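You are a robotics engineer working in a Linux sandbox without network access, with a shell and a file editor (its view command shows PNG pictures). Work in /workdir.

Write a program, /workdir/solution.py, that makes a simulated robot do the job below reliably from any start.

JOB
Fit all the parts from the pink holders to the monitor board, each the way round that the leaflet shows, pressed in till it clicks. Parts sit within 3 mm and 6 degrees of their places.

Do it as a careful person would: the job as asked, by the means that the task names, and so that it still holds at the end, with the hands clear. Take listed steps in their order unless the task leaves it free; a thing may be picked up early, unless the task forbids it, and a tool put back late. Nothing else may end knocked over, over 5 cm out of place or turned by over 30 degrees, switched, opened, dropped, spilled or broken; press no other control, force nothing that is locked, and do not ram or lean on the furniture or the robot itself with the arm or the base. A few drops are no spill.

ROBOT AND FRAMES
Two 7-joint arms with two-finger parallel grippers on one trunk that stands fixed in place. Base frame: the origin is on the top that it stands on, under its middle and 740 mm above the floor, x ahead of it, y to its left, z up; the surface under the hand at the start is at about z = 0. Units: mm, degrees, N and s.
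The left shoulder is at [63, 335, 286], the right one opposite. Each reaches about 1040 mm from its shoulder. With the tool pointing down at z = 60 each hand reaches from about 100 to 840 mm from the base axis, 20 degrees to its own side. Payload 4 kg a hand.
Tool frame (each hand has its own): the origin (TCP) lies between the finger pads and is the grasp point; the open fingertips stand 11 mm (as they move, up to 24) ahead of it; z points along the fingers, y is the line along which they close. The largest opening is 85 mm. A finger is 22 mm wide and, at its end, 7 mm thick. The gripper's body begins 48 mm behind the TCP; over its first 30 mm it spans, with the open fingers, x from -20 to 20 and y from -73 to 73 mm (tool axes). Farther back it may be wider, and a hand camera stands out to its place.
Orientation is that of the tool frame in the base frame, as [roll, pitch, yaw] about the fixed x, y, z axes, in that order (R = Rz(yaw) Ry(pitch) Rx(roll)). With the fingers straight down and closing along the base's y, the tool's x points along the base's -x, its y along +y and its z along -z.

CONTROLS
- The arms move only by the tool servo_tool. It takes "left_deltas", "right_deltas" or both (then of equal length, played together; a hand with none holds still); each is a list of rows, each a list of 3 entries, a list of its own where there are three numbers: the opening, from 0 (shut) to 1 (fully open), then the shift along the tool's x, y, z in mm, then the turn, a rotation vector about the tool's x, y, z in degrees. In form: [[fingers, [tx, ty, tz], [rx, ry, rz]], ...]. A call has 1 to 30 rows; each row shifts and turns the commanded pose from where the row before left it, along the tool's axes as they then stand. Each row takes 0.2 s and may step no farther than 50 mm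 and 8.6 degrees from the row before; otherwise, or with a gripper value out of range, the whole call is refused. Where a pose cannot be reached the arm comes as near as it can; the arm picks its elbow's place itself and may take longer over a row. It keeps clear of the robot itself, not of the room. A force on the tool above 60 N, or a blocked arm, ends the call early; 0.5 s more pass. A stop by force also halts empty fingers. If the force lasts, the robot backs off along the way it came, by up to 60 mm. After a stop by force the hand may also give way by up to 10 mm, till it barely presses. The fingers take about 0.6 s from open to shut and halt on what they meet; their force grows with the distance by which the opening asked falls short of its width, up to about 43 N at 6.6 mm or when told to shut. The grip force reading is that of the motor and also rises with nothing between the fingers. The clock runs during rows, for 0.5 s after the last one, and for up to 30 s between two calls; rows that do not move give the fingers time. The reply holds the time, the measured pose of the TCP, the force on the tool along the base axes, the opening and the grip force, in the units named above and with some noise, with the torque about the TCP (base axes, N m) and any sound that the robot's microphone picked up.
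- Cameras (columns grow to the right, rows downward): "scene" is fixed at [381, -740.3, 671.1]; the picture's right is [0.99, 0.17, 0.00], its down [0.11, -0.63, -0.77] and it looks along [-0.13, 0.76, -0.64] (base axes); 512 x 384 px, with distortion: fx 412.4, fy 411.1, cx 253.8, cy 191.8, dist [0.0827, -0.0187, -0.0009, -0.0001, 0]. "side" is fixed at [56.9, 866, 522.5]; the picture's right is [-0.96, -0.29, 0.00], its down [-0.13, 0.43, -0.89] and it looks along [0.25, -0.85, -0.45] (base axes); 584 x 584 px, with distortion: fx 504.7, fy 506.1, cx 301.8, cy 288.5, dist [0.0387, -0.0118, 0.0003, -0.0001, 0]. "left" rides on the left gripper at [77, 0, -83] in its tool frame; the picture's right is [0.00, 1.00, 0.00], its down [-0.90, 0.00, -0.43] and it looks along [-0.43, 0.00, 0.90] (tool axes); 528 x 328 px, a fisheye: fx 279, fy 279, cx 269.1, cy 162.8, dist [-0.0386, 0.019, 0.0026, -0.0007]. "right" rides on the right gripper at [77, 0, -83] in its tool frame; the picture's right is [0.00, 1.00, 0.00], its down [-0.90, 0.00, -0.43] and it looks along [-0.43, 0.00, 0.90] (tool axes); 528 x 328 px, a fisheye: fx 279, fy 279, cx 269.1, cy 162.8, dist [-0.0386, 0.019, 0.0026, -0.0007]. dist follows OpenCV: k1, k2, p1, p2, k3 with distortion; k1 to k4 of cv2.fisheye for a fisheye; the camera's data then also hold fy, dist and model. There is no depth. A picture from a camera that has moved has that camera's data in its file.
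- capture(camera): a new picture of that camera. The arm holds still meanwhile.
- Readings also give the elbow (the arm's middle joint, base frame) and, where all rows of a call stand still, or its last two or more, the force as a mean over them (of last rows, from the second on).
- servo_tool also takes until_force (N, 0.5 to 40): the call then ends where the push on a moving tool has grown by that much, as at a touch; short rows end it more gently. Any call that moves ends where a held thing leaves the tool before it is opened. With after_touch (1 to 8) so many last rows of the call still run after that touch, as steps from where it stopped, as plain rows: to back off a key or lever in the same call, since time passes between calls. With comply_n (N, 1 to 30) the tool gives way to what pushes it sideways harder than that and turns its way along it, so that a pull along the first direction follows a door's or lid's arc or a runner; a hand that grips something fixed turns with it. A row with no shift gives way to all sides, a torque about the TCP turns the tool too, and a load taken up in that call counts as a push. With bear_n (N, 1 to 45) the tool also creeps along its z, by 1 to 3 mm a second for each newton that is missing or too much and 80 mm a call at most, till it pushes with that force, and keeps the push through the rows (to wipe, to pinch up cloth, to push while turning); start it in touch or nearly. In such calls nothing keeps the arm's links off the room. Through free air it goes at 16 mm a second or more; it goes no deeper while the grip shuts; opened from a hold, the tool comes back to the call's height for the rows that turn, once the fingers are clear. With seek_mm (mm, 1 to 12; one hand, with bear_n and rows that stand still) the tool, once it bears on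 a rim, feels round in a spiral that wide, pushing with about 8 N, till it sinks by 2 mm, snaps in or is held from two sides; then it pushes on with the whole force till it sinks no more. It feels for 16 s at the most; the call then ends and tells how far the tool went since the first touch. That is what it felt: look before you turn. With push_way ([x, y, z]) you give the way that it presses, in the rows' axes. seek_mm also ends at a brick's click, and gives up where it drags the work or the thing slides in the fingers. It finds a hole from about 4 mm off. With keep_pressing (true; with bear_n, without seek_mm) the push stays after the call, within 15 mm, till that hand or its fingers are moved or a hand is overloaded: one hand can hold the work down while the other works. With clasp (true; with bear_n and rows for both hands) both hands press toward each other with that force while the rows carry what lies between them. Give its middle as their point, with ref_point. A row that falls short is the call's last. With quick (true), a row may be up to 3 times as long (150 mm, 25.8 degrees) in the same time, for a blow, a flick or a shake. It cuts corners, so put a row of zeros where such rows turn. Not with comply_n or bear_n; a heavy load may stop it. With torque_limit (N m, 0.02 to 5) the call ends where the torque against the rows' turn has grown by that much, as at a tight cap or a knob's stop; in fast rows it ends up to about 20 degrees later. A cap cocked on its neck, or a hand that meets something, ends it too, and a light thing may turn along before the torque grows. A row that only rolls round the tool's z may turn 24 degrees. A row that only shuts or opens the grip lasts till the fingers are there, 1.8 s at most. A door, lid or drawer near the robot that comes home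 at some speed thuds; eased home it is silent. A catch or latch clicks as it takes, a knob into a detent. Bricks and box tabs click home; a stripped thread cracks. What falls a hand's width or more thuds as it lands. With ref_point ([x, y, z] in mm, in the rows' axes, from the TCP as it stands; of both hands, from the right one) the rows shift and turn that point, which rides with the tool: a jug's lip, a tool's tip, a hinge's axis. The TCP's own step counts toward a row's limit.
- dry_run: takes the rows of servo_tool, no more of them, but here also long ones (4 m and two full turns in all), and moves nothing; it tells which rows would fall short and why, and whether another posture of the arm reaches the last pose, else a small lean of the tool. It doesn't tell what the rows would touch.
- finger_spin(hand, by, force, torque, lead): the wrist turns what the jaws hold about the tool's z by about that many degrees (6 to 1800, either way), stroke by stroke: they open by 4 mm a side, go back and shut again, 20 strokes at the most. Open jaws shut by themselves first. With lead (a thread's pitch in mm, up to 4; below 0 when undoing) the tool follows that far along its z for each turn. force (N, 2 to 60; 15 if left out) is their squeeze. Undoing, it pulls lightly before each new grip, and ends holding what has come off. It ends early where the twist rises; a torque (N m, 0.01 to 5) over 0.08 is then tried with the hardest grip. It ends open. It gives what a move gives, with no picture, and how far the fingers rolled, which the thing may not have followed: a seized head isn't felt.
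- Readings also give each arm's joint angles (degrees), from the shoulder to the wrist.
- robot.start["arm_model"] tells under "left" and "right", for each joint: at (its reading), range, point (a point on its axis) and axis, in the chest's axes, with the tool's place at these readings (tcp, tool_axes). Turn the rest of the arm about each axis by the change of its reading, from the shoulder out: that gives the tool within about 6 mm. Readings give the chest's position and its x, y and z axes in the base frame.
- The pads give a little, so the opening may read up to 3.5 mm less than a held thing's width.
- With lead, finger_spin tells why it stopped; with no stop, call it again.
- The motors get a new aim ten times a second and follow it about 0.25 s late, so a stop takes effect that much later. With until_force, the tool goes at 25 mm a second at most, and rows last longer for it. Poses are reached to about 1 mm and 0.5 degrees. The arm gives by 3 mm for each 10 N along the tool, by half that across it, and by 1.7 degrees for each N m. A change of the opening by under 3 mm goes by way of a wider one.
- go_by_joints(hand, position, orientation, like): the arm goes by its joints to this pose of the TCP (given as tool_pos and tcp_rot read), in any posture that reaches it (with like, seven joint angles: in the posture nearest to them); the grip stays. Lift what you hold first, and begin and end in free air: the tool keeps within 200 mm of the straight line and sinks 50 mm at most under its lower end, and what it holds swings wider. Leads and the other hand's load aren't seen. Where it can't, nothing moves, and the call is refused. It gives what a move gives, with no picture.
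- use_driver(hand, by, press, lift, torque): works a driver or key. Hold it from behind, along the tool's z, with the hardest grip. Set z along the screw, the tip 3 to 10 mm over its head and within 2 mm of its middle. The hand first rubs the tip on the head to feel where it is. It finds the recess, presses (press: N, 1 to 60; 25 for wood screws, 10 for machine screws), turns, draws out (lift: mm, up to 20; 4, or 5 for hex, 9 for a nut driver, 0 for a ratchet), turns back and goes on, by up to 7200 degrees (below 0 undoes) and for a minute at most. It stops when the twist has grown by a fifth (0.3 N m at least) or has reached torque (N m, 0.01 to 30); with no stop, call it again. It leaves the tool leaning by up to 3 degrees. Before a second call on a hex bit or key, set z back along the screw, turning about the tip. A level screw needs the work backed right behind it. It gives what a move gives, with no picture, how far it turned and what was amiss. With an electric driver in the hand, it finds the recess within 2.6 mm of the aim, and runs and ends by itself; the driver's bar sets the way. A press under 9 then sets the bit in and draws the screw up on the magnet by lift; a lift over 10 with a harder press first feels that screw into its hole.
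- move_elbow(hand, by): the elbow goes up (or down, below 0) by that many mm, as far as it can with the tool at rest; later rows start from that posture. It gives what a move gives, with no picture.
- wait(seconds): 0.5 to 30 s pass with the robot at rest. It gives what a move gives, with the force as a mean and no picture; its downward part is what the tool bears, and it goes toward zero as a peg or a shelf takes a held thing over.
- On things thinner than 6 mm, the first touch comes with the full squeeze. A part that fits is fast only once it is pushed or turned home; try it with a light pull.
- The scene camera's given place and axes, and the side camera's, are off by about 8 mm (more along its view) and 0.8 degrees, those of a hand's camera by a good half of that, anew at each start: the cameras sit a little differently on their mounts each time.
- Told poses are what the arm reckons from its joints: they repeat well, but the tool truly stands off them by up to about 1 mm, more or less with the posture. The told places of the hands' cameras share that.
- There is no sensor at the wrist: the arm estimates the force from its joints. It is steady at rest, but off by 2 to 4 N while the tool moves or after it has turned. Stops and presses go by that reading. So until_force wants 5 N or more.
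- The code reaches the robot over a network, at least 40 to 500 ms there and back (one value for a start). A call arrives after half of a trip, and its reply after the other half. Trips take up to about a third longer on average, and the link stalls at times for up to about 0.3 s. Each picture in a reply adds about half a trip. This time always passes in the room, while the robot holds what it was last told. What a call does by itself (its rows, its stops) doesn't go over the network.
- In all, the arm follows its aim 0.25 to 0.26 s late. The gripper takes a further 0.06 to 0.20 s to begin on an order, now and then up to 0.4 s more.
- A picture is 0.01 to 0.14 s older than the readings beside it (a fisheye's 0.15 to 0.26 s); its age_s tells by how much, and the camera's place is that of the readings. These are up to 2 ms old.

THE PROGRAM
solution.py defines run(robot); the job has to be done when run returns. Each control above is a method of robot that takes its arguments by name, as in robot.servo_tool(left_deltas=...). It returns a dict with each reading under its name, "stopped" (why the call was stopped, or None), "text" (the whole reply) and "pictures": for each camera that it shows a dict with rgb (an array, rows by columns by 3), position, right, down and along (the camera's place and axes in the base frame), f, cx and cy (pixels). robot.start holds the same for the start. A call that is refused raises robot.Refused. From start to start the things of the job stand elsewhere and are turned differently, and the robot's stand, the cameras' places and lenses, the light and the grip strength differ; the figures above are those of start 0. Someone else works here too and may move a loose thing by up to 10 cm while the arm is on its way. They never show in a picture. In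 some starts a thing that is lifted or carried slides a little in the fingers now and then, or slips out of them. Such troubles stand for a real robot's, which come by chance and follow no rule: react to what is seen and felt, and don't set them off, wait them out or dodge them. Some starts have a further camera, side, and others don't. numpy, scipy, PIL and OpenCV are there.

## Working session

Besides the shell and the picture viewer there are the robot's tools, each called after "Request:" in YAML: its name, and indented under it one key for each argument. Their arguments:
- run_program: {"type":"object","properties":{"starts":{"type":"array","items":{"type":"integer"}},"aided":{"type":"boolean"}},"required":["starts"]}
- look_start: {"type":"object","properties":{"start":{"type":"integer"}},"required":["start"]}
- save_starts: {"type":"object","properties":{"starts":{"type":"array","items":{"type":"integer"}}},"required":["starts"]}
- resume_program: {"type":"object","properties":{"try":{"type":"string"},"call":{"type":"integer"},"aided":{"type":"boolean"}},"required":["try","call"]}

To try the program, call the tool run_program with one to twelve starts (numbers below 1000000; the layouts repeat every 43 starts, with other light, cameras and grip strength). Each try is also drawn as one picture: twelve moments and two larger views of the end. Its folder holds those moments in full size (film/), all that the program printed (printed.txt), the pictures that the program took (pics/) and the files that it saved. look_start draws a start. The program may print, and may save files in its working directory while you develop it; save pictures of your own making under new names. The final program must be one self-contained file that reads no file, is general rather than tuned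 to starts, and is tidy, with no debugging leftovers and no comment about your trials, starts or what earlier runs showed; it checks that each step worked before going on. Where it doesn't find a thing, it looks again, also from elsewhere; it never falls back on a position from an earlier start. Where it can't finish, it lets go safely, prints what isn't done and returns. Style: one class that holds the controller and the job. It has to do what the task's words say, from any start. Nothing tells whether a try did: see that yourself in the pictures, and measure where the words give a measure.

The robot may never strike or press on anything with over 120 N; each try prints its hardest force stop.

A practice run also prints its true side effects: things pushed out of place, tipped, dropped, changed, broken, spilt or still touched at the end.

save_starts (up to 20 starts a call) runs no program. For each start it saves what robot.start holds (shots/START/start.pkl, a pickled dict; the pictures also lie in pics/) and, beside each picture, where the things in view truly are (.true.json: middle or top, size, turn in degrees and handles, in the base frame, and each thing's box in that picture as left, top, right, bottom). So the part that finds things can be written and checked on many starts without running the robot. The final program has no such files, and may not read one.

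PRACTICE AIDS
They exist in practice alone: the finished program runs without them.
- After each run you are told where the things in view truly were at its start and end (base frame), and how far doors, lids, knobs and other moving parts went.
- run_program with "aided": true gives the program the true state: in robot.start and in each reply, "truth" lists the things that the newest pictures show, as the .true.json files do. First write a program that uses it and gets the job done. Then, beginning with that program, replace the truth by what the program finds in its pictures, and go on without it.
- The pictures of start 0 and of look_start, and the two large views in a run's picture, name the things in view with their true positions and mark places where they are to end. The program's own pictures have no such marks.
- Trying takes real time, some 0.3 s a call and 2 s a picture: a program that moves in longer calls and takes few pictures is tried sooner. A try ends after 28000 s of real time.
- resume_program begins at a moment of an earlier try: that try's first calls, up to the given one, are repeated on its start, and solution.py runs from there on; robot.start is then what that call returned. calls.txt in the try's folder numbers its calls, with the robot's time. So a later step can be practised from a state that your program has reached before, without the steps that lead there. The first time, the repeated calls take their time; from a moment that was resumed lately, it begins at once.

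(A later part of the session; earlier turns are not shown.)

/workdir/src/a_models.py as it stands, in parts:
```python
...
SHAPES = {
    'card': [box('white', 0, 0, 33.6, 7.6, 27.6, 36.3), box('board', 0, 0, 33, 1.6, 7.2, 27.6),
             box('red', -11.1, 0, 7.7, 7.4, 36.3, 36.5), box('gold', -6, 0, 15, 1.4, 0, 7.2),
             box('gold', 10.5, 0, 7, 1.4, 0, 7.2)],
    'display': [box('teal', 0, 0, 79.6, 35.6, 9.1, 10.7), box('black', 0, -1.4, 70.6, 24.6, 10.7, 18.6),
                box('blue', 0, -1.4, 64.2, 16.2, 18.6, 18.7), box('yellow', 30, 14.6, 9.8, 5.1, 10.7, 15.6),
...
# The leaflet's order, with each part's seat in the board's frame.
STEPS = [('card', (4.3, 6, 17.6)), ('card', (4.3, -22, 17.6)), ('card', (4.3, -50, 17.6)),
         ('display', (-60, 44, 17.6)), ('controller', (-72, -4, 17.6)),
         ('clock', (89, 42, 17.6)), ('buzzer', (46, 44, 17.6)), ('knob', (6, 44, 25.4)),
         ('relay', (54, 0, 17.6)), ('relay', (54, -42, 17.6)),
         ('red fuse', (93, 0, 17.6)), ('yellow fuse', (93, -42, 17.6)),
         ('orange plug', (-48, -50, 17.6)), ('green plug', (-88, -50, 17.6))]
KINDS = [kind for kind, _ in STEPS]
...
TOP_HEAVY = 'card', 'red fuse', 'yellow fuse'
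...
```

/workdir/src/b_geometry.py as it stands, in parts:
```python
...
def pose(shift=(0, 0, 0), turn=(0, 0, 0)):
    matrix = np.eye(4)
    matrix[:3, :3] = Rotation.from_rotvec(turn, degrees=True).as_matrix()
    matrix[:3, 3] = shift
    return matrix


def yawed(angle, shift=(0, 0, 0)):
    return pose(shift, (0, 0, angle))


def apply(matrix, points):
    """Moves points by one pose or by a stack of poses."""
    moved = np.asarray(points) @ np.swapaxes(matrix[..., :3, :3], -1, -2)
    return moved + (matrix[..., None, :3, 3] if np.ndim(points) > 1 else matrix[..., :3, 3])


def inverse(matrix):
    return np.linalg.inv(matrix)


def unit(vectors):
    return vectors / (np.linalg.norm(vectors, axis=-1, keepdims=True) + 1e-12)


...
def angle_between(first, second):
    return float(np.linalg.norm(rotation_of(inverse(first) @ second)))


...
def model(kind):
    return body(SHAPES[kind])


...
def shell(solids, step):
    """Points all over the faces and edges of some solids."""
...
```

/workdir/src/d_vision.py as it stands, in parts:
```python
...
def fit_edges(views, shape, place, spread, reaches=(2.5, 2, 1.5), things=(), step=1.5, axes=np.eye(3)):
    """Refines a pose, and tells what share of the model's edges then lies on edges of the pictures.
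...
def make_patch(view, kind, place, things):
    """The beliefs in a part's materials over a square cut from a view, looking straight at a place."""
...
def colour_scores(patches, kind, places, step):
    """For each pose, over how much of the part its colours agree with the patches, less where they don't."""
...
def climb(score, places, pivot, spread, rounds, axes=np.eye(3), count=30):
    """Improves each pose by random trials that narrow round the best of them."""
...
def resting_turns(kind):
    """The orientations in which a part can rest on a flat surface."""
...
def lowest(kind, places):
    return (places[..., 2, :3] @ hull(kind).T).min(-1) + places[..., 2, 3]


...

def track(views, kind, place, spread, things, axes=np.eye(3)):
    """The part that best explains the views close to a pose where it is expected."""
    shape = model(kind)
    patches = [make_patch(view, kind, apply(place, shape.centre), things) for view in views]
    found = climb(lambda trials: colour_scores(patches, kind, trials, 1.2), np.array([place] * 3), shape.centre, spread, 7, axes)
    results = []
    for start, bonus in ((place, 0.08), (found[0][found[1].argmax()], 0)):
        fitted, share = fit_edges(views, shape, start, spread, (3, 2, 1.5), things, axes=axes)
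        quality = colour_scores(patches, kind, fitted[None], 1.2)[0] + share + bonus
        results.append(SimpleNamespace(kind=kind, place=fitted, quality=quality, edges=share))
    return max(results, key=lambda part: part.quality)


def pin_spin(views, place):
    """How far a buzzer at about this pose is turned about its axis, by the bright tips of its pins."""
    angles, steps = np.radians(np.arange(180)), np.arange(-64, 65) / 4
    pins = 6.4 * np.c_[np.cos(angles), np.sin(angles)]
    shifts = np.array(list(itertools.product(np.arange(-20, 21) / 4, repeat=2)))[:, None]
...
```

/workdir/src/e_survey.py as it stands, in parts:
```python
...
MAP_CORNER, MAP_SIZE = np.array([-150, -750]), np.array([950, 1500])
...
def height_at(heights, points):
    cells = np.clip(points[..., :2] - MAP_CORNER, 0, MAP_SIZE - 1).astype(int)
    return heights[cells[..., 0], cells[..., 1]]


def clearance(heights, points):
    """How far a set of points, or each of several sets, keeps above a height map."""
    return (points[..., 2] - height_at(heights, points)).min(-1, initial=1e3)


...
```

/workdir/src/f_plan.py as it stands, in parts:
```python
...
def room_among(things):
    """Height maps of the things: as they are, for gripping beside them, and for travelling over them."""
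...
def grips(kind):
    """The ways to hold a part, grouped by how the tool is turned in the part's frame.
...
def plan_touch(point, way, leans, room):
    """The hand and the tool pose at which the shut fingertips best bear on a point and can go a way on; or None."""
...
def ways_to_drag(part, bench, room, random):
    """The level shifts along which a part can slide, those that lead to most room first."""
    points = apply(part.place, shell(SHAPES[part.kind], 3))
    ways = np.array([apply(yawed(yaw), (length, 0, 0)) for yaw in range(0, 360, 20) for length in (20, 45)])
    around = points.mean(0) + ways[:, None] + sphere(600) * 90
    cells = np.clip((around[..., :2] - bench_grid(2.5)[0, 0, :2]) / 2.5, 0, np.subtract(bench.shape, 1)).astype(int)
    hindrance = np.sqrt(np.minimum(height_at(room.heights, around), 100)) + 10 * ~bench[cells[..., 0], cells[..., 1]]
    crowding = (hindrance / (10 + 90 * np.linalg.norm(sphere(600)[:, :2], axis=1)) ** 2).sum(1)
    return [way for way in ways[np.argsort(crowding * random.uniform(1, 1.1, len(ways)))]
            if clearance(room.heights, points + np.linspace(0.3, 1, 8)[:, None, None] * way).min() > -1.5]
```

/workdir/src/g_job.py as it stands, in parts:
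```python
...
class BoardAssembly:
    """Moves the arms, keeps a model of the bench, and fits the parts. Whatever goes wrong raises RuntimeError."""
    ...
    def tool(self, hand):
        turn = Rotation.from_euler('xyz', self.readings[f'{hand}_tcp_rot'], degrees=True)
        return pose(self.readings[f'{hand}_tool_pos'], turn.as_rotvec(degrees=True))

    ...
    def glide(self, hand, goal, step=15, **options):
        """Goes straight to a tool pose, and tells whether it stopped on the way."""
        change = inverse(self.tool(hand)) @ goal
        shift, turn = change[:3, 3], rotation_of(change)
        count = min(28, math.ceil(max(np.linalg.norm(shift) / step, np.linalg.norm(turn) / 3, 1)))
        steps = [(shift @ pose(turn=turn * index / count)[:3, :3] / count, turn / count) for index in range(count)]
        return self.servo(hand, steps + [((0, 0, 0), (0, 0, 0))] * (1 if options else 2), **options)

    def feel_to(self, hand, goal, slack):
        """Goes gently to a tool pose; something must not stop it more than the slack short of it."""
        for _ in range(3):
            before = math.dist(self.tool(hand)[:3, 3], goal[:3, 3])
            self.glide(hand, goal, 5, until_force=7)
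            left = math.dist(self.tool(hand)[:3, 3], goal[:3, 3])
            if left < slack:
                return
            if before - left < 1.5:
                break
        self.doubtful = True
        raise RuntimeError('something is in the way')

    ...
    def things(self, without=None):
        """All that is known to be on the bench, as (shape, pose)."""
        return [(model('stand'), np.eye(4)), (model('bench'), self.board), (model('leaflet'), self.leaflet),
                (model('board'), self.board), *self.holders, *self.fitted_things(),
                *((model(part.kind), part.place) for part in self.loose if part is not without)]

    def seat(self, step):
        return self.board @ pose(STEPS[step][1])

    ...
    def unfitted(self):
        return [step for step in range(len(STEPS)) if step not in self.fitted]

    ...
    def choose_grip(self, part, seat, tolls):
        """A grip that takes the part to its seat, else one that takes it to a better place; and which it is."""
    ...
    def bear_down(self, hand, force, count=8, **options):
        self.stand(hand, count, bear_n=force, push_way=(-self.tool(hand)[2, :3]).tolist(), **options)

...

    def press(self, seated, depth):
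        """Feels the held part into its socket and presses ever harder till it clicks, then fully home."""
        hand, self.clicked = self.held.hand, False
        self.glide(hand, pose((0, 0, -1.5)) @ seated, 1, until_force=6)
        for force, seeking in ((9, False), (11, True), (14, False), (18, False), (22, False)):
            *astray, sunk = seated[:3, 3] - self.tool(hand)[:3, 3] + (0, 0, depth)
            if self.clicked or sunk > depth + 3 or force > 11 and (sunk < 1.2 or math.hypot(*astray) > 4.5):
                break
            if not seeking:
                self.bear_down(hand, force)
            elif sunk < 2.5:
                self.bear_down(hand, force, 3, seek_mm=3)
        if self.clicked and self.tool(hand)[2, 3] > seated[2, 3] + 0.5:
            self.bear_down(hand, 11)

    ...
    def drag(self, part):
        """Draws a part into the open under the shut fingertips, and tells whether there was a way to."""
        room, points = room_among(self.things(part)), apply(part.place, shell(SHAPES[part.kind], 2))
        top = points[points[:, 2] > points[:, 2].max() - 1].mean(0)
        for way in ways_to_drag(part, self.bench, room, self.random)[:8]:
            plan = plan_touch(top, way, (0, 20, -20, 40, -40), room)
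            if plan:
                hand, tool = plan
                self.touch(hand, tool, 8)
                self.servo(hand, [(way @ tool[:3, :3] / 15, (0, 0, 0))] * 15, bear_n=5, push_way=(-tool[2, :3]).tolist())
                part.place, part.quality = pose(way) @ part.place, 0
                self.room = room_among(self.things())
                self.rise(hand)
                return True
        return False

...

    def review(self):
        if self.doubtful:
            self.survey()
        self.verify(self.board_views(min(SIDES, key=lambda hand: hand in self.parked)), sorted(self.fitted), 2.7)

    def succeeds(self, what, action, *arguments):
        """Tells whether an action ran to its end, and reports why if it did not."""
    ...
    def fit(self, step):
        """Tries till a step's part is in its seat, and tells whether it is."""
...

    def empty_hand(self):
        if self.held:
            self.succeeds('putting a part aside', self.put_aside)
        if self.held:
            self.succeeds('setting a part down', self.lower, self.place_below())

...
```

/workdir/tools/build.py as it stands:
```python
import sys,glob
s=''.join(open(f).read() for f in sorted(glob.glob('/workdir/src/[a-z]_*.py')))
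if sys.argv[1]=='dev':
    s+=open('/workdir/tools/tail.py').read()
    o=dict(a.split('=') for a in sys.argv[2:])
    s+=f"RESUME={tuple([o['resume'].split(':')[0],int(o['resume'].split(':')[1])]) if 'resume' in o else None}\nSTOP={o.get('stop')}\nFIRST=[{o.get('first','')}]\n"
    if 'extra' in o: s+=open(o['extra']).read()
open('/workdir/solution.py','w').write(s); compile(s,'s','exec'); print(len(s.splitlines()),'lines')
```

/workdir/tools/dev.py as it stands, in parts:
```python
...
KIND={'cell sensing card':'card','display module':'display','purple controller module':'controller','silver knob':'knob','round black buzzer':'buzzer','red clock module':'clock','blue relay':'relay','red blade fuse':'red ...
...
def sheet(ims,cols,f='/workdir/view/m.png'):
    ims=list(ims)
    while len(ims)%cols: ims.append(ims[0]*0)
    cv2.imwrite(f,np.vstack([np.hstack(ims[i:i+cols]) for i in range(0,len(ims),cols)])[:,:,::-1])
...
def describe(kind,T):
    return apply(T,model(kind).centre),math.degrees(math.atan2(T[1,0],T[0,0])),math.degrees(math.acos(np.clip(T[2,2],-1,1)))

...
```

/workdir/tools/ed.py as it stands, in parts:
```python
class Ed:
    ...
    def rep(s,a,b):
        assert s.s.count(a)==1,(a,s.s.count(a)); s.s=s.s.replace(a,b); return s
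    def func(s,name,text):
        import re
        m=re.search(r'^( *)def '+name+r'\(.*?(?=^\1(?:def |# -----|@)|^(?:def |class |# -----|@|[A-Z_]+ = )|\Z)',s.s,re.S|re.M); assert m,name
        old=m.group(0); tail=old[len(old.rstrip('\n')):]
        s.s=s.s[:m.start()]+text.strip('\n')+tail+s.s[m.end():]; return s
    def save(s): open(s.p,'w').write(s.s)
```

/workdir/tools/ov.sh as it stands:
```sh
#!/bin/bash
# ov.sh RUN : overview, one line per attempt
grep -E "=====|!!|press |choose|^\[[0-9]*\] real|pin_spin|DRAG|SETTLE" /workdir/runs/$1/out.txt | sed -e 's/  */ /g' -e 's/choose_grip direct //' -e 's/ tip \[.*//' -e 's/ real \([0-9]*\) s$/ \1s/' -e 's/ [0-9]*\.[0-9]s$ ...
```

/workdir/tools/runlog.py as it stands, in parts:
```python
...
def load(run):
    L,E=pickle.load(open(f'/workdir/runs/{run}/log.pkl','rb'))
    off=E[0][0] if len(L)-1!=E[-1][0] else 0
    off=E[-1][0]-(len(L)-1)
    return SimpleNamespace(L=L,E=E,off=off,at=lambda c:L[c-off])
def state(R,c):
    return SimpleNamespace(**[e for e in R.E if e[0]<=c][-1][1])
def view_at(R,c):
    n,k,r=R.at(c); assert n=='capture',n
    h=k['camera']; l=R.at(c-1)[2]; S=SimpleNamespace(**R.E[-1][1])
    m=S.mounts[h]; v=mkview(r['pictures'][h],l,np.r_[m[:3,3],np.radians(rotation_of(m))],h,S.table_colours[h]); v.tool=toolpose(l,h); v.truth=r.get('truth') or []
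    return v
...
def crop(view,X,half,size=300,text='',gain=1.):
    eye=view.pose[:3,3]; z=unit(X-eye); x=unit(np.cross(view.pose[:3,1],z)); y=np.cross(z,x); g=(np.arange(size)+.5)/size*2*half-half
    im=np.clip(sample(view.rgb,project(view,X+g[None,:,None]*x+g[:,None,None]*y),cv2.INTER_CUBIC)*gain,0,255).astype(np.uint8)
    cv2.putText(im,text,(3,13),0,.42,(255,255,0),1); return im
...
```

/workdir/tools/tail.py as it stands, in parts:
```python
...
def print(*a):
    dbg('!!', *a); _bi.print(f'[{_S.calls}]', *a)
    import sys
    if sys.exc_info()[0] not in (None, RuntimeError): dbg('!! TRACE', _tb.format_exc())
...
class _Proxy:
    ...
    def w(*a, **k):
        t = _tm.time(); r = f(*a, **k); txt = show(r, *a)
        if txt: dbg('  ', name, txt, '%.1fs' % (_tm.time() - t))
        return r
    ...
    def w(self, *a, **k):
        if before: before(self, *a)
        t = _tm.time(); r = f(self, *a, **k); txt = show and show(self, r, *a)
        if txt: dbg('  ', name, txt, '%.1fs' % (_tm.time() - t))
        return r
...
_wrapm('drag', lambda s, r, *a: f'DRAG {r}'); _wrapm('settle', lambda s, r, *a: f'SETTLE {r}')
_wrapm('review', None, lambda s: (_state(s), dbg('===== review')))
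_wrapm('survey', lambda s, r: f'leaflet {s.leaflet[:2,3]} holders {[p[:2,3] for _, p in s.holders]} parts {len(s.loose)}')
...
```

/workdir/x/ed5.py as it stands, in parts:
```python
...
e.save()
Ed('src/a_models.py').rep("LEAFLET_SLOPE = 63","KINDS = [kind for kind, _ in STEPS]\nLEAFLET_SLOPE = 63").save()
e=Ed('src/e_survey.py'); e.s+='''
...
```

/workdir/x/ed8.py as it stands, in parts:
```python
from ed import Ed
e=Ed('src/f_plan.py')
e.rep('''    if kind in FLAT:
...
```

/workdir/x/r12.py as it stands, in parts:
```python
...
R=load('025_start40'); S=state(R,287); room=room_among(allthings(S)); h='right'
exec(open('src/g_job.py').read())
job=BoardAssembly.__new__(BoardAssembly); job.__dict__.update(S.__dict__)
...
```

```bash
cd /workdir && cat tools/fin.py && cat > x/seatbias.py <<'EOF'
from runlog import *
import os,collections
acc=collections.defaultdict(list)
for run in sorted(os.listdir('runs')):
    if run[:3]<'024' or not os.path.exists(f'runs/{run}/log.pkl'): continue
    R=load(run); T=None
    for n,k,r in R.L[::-1]:
        if n=='capture' and r.get('truth') and any(t['name']=='monitor main board' for t in r['truth']) and len(r['truth'])>13: T=r['truth']; break
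    if T is None: continue
    B=[t for t in T if t['name']=='monitor main board'][0]; P=yawed(B['yaw'],np.array(B['centre'])*[1,1,0])
    for i,(k,s) in enumerate(STEPS):
        c=apply(pose(s),model(k).centre)
        ts=[apply(inverse(P),t['centre'])-c for t in T if KIND.get(t['name'])==k]
        ts=[d for d in ts if np.linalg.norm(d)<4]
        if ts: acc[i].append(ts[0])
for i in sorted(acc): print(i,KINDS[i],len(acc[i]),np.mean(acc[i],0).round(2),np.std(acc[i],0).round(2),np.abs(acc[i]).max(0).round(1))
EOF
tools/py x/seatbias.py
```

```text
"""fin.py RUN...: last true state of every part against its seat (board frame)"""
from runlog import *
ZC={'card':36,'display':27.2,'controller':26.6,'clock':26,'buzzer':28.5,'knob':34,'relay':34,'red fuse':27.5,'yellow fuse':27.5,'orange plug':28.7,'green plug':28.7}
for run in sys.argv[1:]:
    R=load(run); S=SimpleNamespace(**R.E[-1][1]); best={}; B=None
    for c in range(R.off+1,R.off+len(R.L)):
        n,k,r=R.at(c)
        if n!='capture': continue
        for t in r.get('truth') or []:
            if t['name']=='monitor main board': B=yawed(t['yaw'],(*t['centre'][:2],0))
        for t in r.get('truth') or []:
            if t['name'] in KIND and B is not None:
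                p=apply(inverse(B),np.array(t['centre'],float))
                for i,(kind,seat) in enumerate(STEPS):
                    if kind==KIND[t['name']] and math.dist(p[:2],seat[:2])<10: best[i]=(p[0]-seat[0],p[1]-seat[1],p[2]-ZC[kind],t['tilt'],0 if kind=='knob' else (t['yaw']-math.degrees(math.atan2(B[1,0],B[0,0]))+90*(2-(kind in EITHER_WAY)))%(180*(2-(kind in EITHER_WAY)))-90*(2-(kind in EITHER_WAY)))
    print(run,len(best),'| '+' | '.join(f"{STEPS[i][0]} {np.round(b,1).tolist()}" for i,b in sorted(best.items()) if max(abs(b[0]),abs(b[1]))>1.7 or abs(b[2])>1.2 or b[3]>2 or abs(b[4])>2.5))
0 card 24 [-0.41 -0.01  0.15] [0.33 0.03 0.  ] [1.3 0.1 0.1]
1 card 24 [-0.45 -0.01  0.11] [0.31 0.03 0.35] [1.3 0.1 1.1]
2 card 23 [-0.32 -0.01  0.11] [0.45 0.03 0.2 ] [1.3 0.1 0.9]
3 display 23 [0.09 0.18 1.05] [0.31 0.48 0.  ] [1. 1. 1.]
4 controller 22 [0.12 0.23 0.83] [0.33 0.51 0.42] [1.  1.2 1.6]
5 clock 21 [ 1.14 -0.15  0.73] [0.37 0.4  0.49] [2.  1.  1.3]
6 buzzer 21 [ 0.05 -0.06  1.05] [0.48 0.37 0.  ] [1. 1. 1.]
7 knob 21 [ 0.1  -0.02  0.45] [0.42 0.05 0.  ] [1.  0.1 0.5]
8 relay 21 [ 0.05 -0.08  0.15] [0.49 0.29 0.21] [1.  1.  1.1]
9 relay 21 [-0.09 -0.09  0.15] [0.32 0.29 0.21] [1.  1.  1.1]
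10 red fuse 20 [ 0.15 -0.17  0.95] [0.65 0.42 0.22] [1.  1.  1.9]
11 yellow fuse 19 [ 0.22 -0.13  0.95] [0.63 0.38 0.22] [1.  1.  1.9]
12 orange plug 19 [ 0.03  0.17 -0.11] [0.33 0.39 0.44] [1.  1.  0.9]
13 green plug 19 [0.03 0.27 0.2 ] [0.45 0.53 0.22] [1.  1.5 1.1]
```

```bash
cd /workdir && cat tools/ed.py && cat > x/e1.py <<'EOF'
from ed import Ed
Ed('src/d_vision.py').func('track', '''def track(views, kind, place, spread, things, axes=np.eye(3)):
    """The part that best explains the views close to a pose where it is expected."""
    shape, middle = model(kind), apply(place, model(kind).centre)
    patches = [make_patch(view, kind, middle, things) for view in views]

    def score(trials):
        turns = Rotation.from_matrix(trials[:, :3, :3] @ place[:3, :3].T).as_rotvec(degrees=True)
        astray = np.c_[(apply(trials, shape.centre) - middle) @ axes, turns @ axes] / np.maximum(spread, 0.5)
        return colour_scores(patches, kind, trials, 1.2) - 0.008 * (astray ** 2).sum(1)

    found, scores = climb(score, np.array([place] * 3), shape.centre, spread, 7, axes)
    results = []
    for start, bonus in ((place, 0.08), (found[scores.argmax()], 0)):
        fitted, share = fit_edges(views, shape, start, spread, (3, 2, 1.5), things, axes=axes)
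        results.append(SimpleNamespace(kind=kind, place=fitted, quality=score(fitted[None])[0] + share + bonus, edges=share))
    return max(results, key=lambda part: part.quality)
''').save()
Ed('src/a_models.py').rep('''STEPS = [('card', (4.3, 6, 17.6)), ('card', (4.3, -22, 17.6)), ('card', (4.3, -50, 17.6)),
         ('display', (-60, 44, 17.6)), ('controller', (-72, -4, 17.6)),
         ('clock', (89, 42, 17.6)), ('buzzer', (46, 44, 17.6)), ('knob', (6, 44, 25.4)),
         ('relay', (54, 0, 17.6)), ('relay', (54, -42, 17.6)),''','''STEPS = [('card', (3.9, 6.1, 17.6)), ('card', (3.9, -21.9, 17.6)), ('card', (3.9, -49.9, 17.6)),
         ('display', (-60, 44, 17.6)), ('controller', (-71.7, -3.7, 17.6)),
         ('clock', (90, 42, 17.6)), ('buzzer', (46, 44, 17.6)), ('knob', (6, 44, 25.4)),
         ('relay', (54.5, 0, 17.6)), ('relay', (54.5, -42, 17.6)),''').rep("('green plug', (-88, -50, 17.6))","('green plug', (-88.4, -50, 17.6))").save()
e=Ed('src/g_job.py')
e.rep('''                self.bear_down(hand, force, 3, seek_mm=3)
''','''                self.bear_down(hand, force, 3, seek_mm=3)
                self.straighten(seated)
''')
e.rep('''    def press(self, seated, depth):''','''    def straighten(self, seated):
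        """Turns a held part that has not clicked yet about its pin tips, back to how it is to sit."""
        hand, tips = self.held.hand, inverse(self.held.tool)[:3, 3]
        if not self.clicked and angle_between(self.tool(hand), seated) > 1.5:
            self.glide(hand, pose(apply(self.tool(hand), tips) - apply(seated, tips)) @ seated)

    def press(self, seated, depth):''')
e.rep('''    def review(self):
''','''    def review(self, slack):
''').rep("sorted(self.fitted), 2.7)","sorted(self.fitted), slack)")
e.rep('''    def empty_hand(self):''','''    def fit_in_order(self):
        return all(self.fit(step) for step in range(len(STEPS)))

    def empty_hand(self):''')
e.rep('''        for _ in range(3):
            if not all(self.fit(step) for step in range(len(STEPS))):
                break
            if self.succeeds('last look', self.review) and not self.unfitted():
                break
''','''        self.fit_in_order()
        for slack in (2.7, 4.5):
            if self.unfitted() or self.succeeds('last look', self.review, slack) and not self.unfitted():
                break
            self.fit_in_order()
''')
e.save()
EOF
tools/py x/e1.py && sed -i "s/_wrapm('review', None, lambda s: /_wrapm('review', None, lambda s, *a: /" tools/tail.py && tools/ov.sh 026_start40 | tail -22 | cut -c1-200
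```

```text
class Ed:
    def __init__(s,name): s.p='/workdir/'+name; s.s=open(s.p).read()
    def rep(s,a,b):
        assert s.s.count(a)==1,(a,s.s.count(a)); s.s=s.s.replace(a,b); return s
    def func(s,name,text):
        import re
        m=re.search(r'^( *)def '+name+r'\(.*?(?=^\1(?:def |# -----|@)|^(?:def |class |# -----|@|[A-Z_]+ = )|\Z)',s.s,re.S|re.M); assert m,name
        old=m.group(0); tail=old[len(old.rstrip('\n')):]
        s.s=s.s[:m.start()]+text.strip('\n')+tail+s.s[m.end():]; return s
    def save(s): open(s.p,'w').write(s.s)
[243] 5 clock 770s | T left cost 1.7 w 38 lean -7.5 tilts 13 8 | press T off [-1.1 0.4 1.1]
[281] 6 buzzer 850s | T right cost 1.2 w 22 lean 0.0 tilts 0 0 | pin_spin 24.0 | press T off [0.3 0.4 0.1]
[328] 7 knob 925s | T left cost 1.2 w 20 lean -7.5 tilts 8 7 | press T off [ 0.5 -0.4 0.5]
[365] 8 relay 995s | T left cost 0.7 w 15 lean 0.0 tilts 0 0 | press T off [ 0. -0.5 -0.3]
[399] 9 relay 1064s | T right cost 0.7 w 15 lean 0.0 tilts 0 0 | press T off [ 0.8 -3.4 0.2]
[438] 9 relay 1180s | settle SETTLE T
[466] 10 red fuse 1234s | F left cost 2.9 w 18 lean -97.5 tilts 7 8
[492] 10 red fuse 1292s | T right cost 7.3 w 18 lean -30.0 tilts 60 30 | press F off [ 2.3 1.7 -1.7] | !! red fuse: it is in its socket but has not clicked
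[532] 10 red fuse 1411s | F left cost 7.4 w 18 lean -37.5 tilts 36 52 | !! red fuse: the fingers missed it
[553] 10 red fuse 1471s | choose_grip NONE | drag DRAG F | F right cost 0.7 w 12 lean 7.5 tilts 7 8
[588] 10 red fuse 1545s | choose_grip NONE | drag DRAG F | !! red fuse: the fingers cannot get at it
[599] 10 red fuse 1563s | choose_grip NONE | drag DRAG F | !! red fuse: the fingers cannot get at it
[608] 10 red fuse 1576s | choose_grip NONE | drag DRAG F | !! red fuse: the fingers cannot get at it
[617] 10 red fuse 1591s | choose_grip NONE | drag DRAG F | !! red fuse: the fingers cannot get at it
[626] 10 red fuse 1607s | choose_grip NONE | drag DRAG F | !! red fuse: the fingers cannot get at it
[635] 10 red fuse 1622s | choose_grip NONE | drag DRAG F | !! red fuse: the fingers cannot get at it
[644] 10 red fuse 1635s | choose_grip NONE | drag DRAG F | !! red fuse: the fingers cannot get at it
[653] 10 red fuse 1648s | choose_grip NONE | drag DRAG F | !! red fuse: the fingers cannot get at it
[662] 10 red fuse 1662s | choose_grip NONE | drag DRAG F | !! red fuse: the fingers cannot get at it
[671] 10 red fuse 1675s | choose_grip NONE | drag DRAG F | !! red fuse: the fingers cannot get at it
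[680] 10 red fuse 1690s | choose_grip NONE | drag DRAG F | !! red fuse: the fingers cannot get at it
[689] 10 red fuse 1706s | choose_grip NONE | drag DRAG F | !! red fuse: the fingers cannot get at it | !! Not fitted: red fuse, yellow fuse, orange plug, green plug. | real 1728 s {'go_by_joints': [18
```

```bash
cd /workdir && cat > x/onboard.py <<'EOF'
from runlog import *
import sys,time
exec(open('src/g_job.py').read())
R=load('026_start40'); S=state(R,600)
job=BoardAssembly.__new__(BoardAssembly); job.__dict__.update(S.__dict__); job.random=np.random.default_rng(0)
part=[p for p in job.loose if p.kind=='red fuse'][0]
print(describe(part.kind,inverse(job.board)@part.place), job.fitted)
room=room_among(job.things(part)); points=apply(part.place, shell(SHAPES[part.kind], 2)); top=points[points[:,2]>points[:,2].max()-1].mean(0)
print('top',apply(inverse(job.board),top),'clear',clearance(room.heights,points))
ways=ways_to_drag(part,job.bench,room,job.random); print(len(ways),[ (w@job.board[:3,:3]).round() for w in ways])
print(plan_touch(top,np.zeros(3),(0,20,-20,40,-40),room))
H=room.heights; c=(top[:2]-MAP_CORNER).astype(int); im=np.clip(H[c[0]-70:c[0]+70,c[1]-70:c[1]+70]*5,0,255).astype(np.uint8)
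im=cv2.cvtColor(cv2.resize(im,None,fx=5,fy=5,interpolation=0),cv2.COLOR_GRAY2RGB)
for p in points: cv2.circle(im,tuple(((p[:2]-MAP_CORNER-c+70)*5).astype(int)[::-1].tolist()),1,(255,0,0))
v=view_at(R,[c for c in range(600,608) if R.at(c)[0]=='capture'][0])
sheet([cv2.resize(im[::-1,::-1].copy(),(500,500)),crop(v,top,45,500)],2)
EOF
tools/py x/onboard.py
```

```text
(array([88.65, 14.11, 18.17]), -178.6930507174373, 81.76446547840588) {0, 1, 2, 3, 4, 5, 6, 7, 8, 9}
top [87.59 20.84 21.19] clear -10.959295331463196
0 []
None
```

View /workdir/view/m.png

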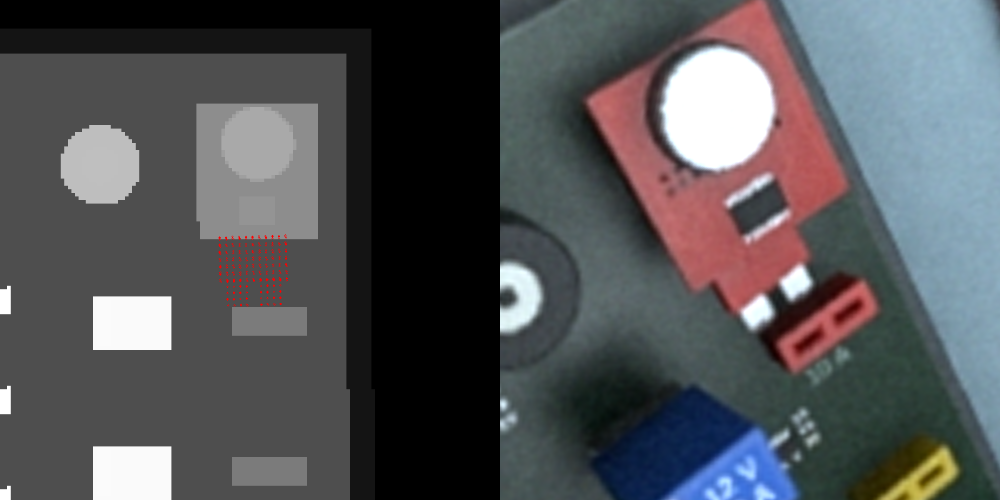

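```bash
cd /workdir && cat > x/e2.py <<'EOF'
from ed import Ed
Ed('src/f_plan.py').rep('''    points = apply(part.place, shell(SHAPES[part.kind], 3))
    ways =''','''    points = apply(part.place, shell(SHAPES[part.kind], 3))
    points += 2.5 * unit((points.mean(0) - points) * (1, 1, 0))
    ways =''').save()
Ed('src/g_job.py').rep('''        top = points[points[:, 2] > points[:, 2].max() - 1].mean(0)
        for way in ways_to_drag(part, self.bench, room, self.random)[:8]:
''','''        tops = [points[points[:, 2] > points[:, 2].max() - 1].mean(0),
                *self.random.choice(points[points[:, 2] > points[:, 2].max() - 2.5], 4)]
        for top, way in itertools.product(tops, ways_to_drag(part, self.bench, room, self.random)[:6]):
''').save()
EOF
tools/py x/e2.py; cat > x/onboard2.py <<'EOF'
from runlog import *
import sys,time
exec(open('src/g_job.py').read())
R=load('026_start40'); S=state(R,600)
job=BoardAssembly.__new__(BoardAssembly); job.__dict__.update(S.__dict__); job.random=np.random.default_rng(0)
def dragplan(part):
    room, points = room_among(job.things(part)), apply(part.place, shell(SHAPES[part.kind], 2))
    tops = [points[points[:, 2] > points[:, 2].max() - 1].mean(0), *job.random.choice(points[points[:, 2] > points[:, 2].max() - 2.5], 4)]
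    ways=ways_to_drag(part, job.bench, room, job.random)
    for top, way in itertools.product(tops, ways[:6]):
        plan = plan_touch(top, way, (0, 20, -20, 40, -40), room)
        if plan: return way
    return len(ways)
part=[p for p in job.loose if p.kind=='red fuse'][0]
if len(sys.argv)<2:
    for _ in range(4):
        t=time.time(); w=dragplan(part); print(w if np.isscalar(w) else (w@job.board[:3,:3]).round(), '%.0fs'%(time.time()-t))
    sys.exit()
rng=np.random.default_rng(int(sys.argv[1])); job.loose=[]
for n in range(int(sys.argv[2])):
    step=rng.integers(0,14); kind=KINDS[step]; job.fitted=set(range(step)); job.loose=[]
    H=room_among(job.things()).heights
    for _ in range(2000):
        T=resting_turns(kind); T=T[T[:,2,2]<0.99] if kind in TOP_HEAVY else T
        T=T[rng.integers(len(T))].copy(); c=apply(job.seat(step),(*rng.normal(0,25,2),0)); T[:3,3]=c-T[:3,:3]@model(kind).centre
        T[2,3]+=15.6-lowest(kind,T); pts=apply(T,shell(SHAPES[kind],2))
        if clearance(H,pts)>-0.1 and height_at(H,c)>15: break
    else: print(kind,'no place'); continue
    part=SimpleNamespace(kind=kind,place=T,quality=1); job.loose=[part]; t=time.time()
    g,d=job.choose_grip(part,job.seat(step),np.zeros((2,len(grips(kind)))))
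    print(kind,describe(kind,inverse(job.board)@T)[0].round(),round(describe(kind,T)[2]),'direct' if d else 'detour' if g else ('DRAG',dragplan(part)),'%.0fs'%(time.time()-t),flush=True)
EOF
tools/py x/onboard2.py; (timeout 400 tools/py x/onboard2.py 1 30 > x/ob1.txt & timeout 400 tools/py x/onboard2.py 2 30 > x/ob2.txt; wait); cat x/ob1.txt x/ob2.txt | awk '{print}' | grep -c . ; grep -h -c direct x/ob?.txt; grep -h -c detour x/ob?.txt; grep -h -v -E "direct|detour" x/ob?.txt
```

```text
0 0s
0 0s
0 0s
0 0s
60
16
14
12
11
clock [81. 67. 24.] 29 ('DRAG', array([  7.81, -44.32,   0.  ])) 2s
knob [-8. 59. 24.] 180 ('DRAG', array([34.47, 28.93,  0.  ])) 14s
display [-36.  20.  55.] 90 ('DRAG', array([-7.81, 44.32,  0.  ])) 2s
yellow fuse [ 71. -54.  25.] 90 ('DRAG', array([-45.,   0.,   0.])) 2s
card [-30. -42.  34.] 180 ('DRAG', array([-45.,   0.,   0.])) 3s
card [-29.   8.  34.] 180 ('DRAG', array([-45.,   0.,   0.])) 3s
green plug [-35. -26.  22.] 91 ('DRAG', array([-3.47, 19.7 ,  0.  ])) 2s
```

```bash
cd /workdir && sed -i 's/for yaw in range(0, 360, 20) for length in (20, 45)/for yaw in range(0, 360, 15) for length in (20, 45)/' src/f_plan.py && tools/py x/onboard2.py
```

```text
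[45. -0.  0.] 1s
[45. -0.  0.] 1s
[45. -0.  0.] 1s
[45. -0.  0.] 1s
```

```bash
cd /workdir && python3 tools/build.py dev && python3 -c "import ast;ast.parse(open('solution.py').read())"
```

```text
2048 lines
```

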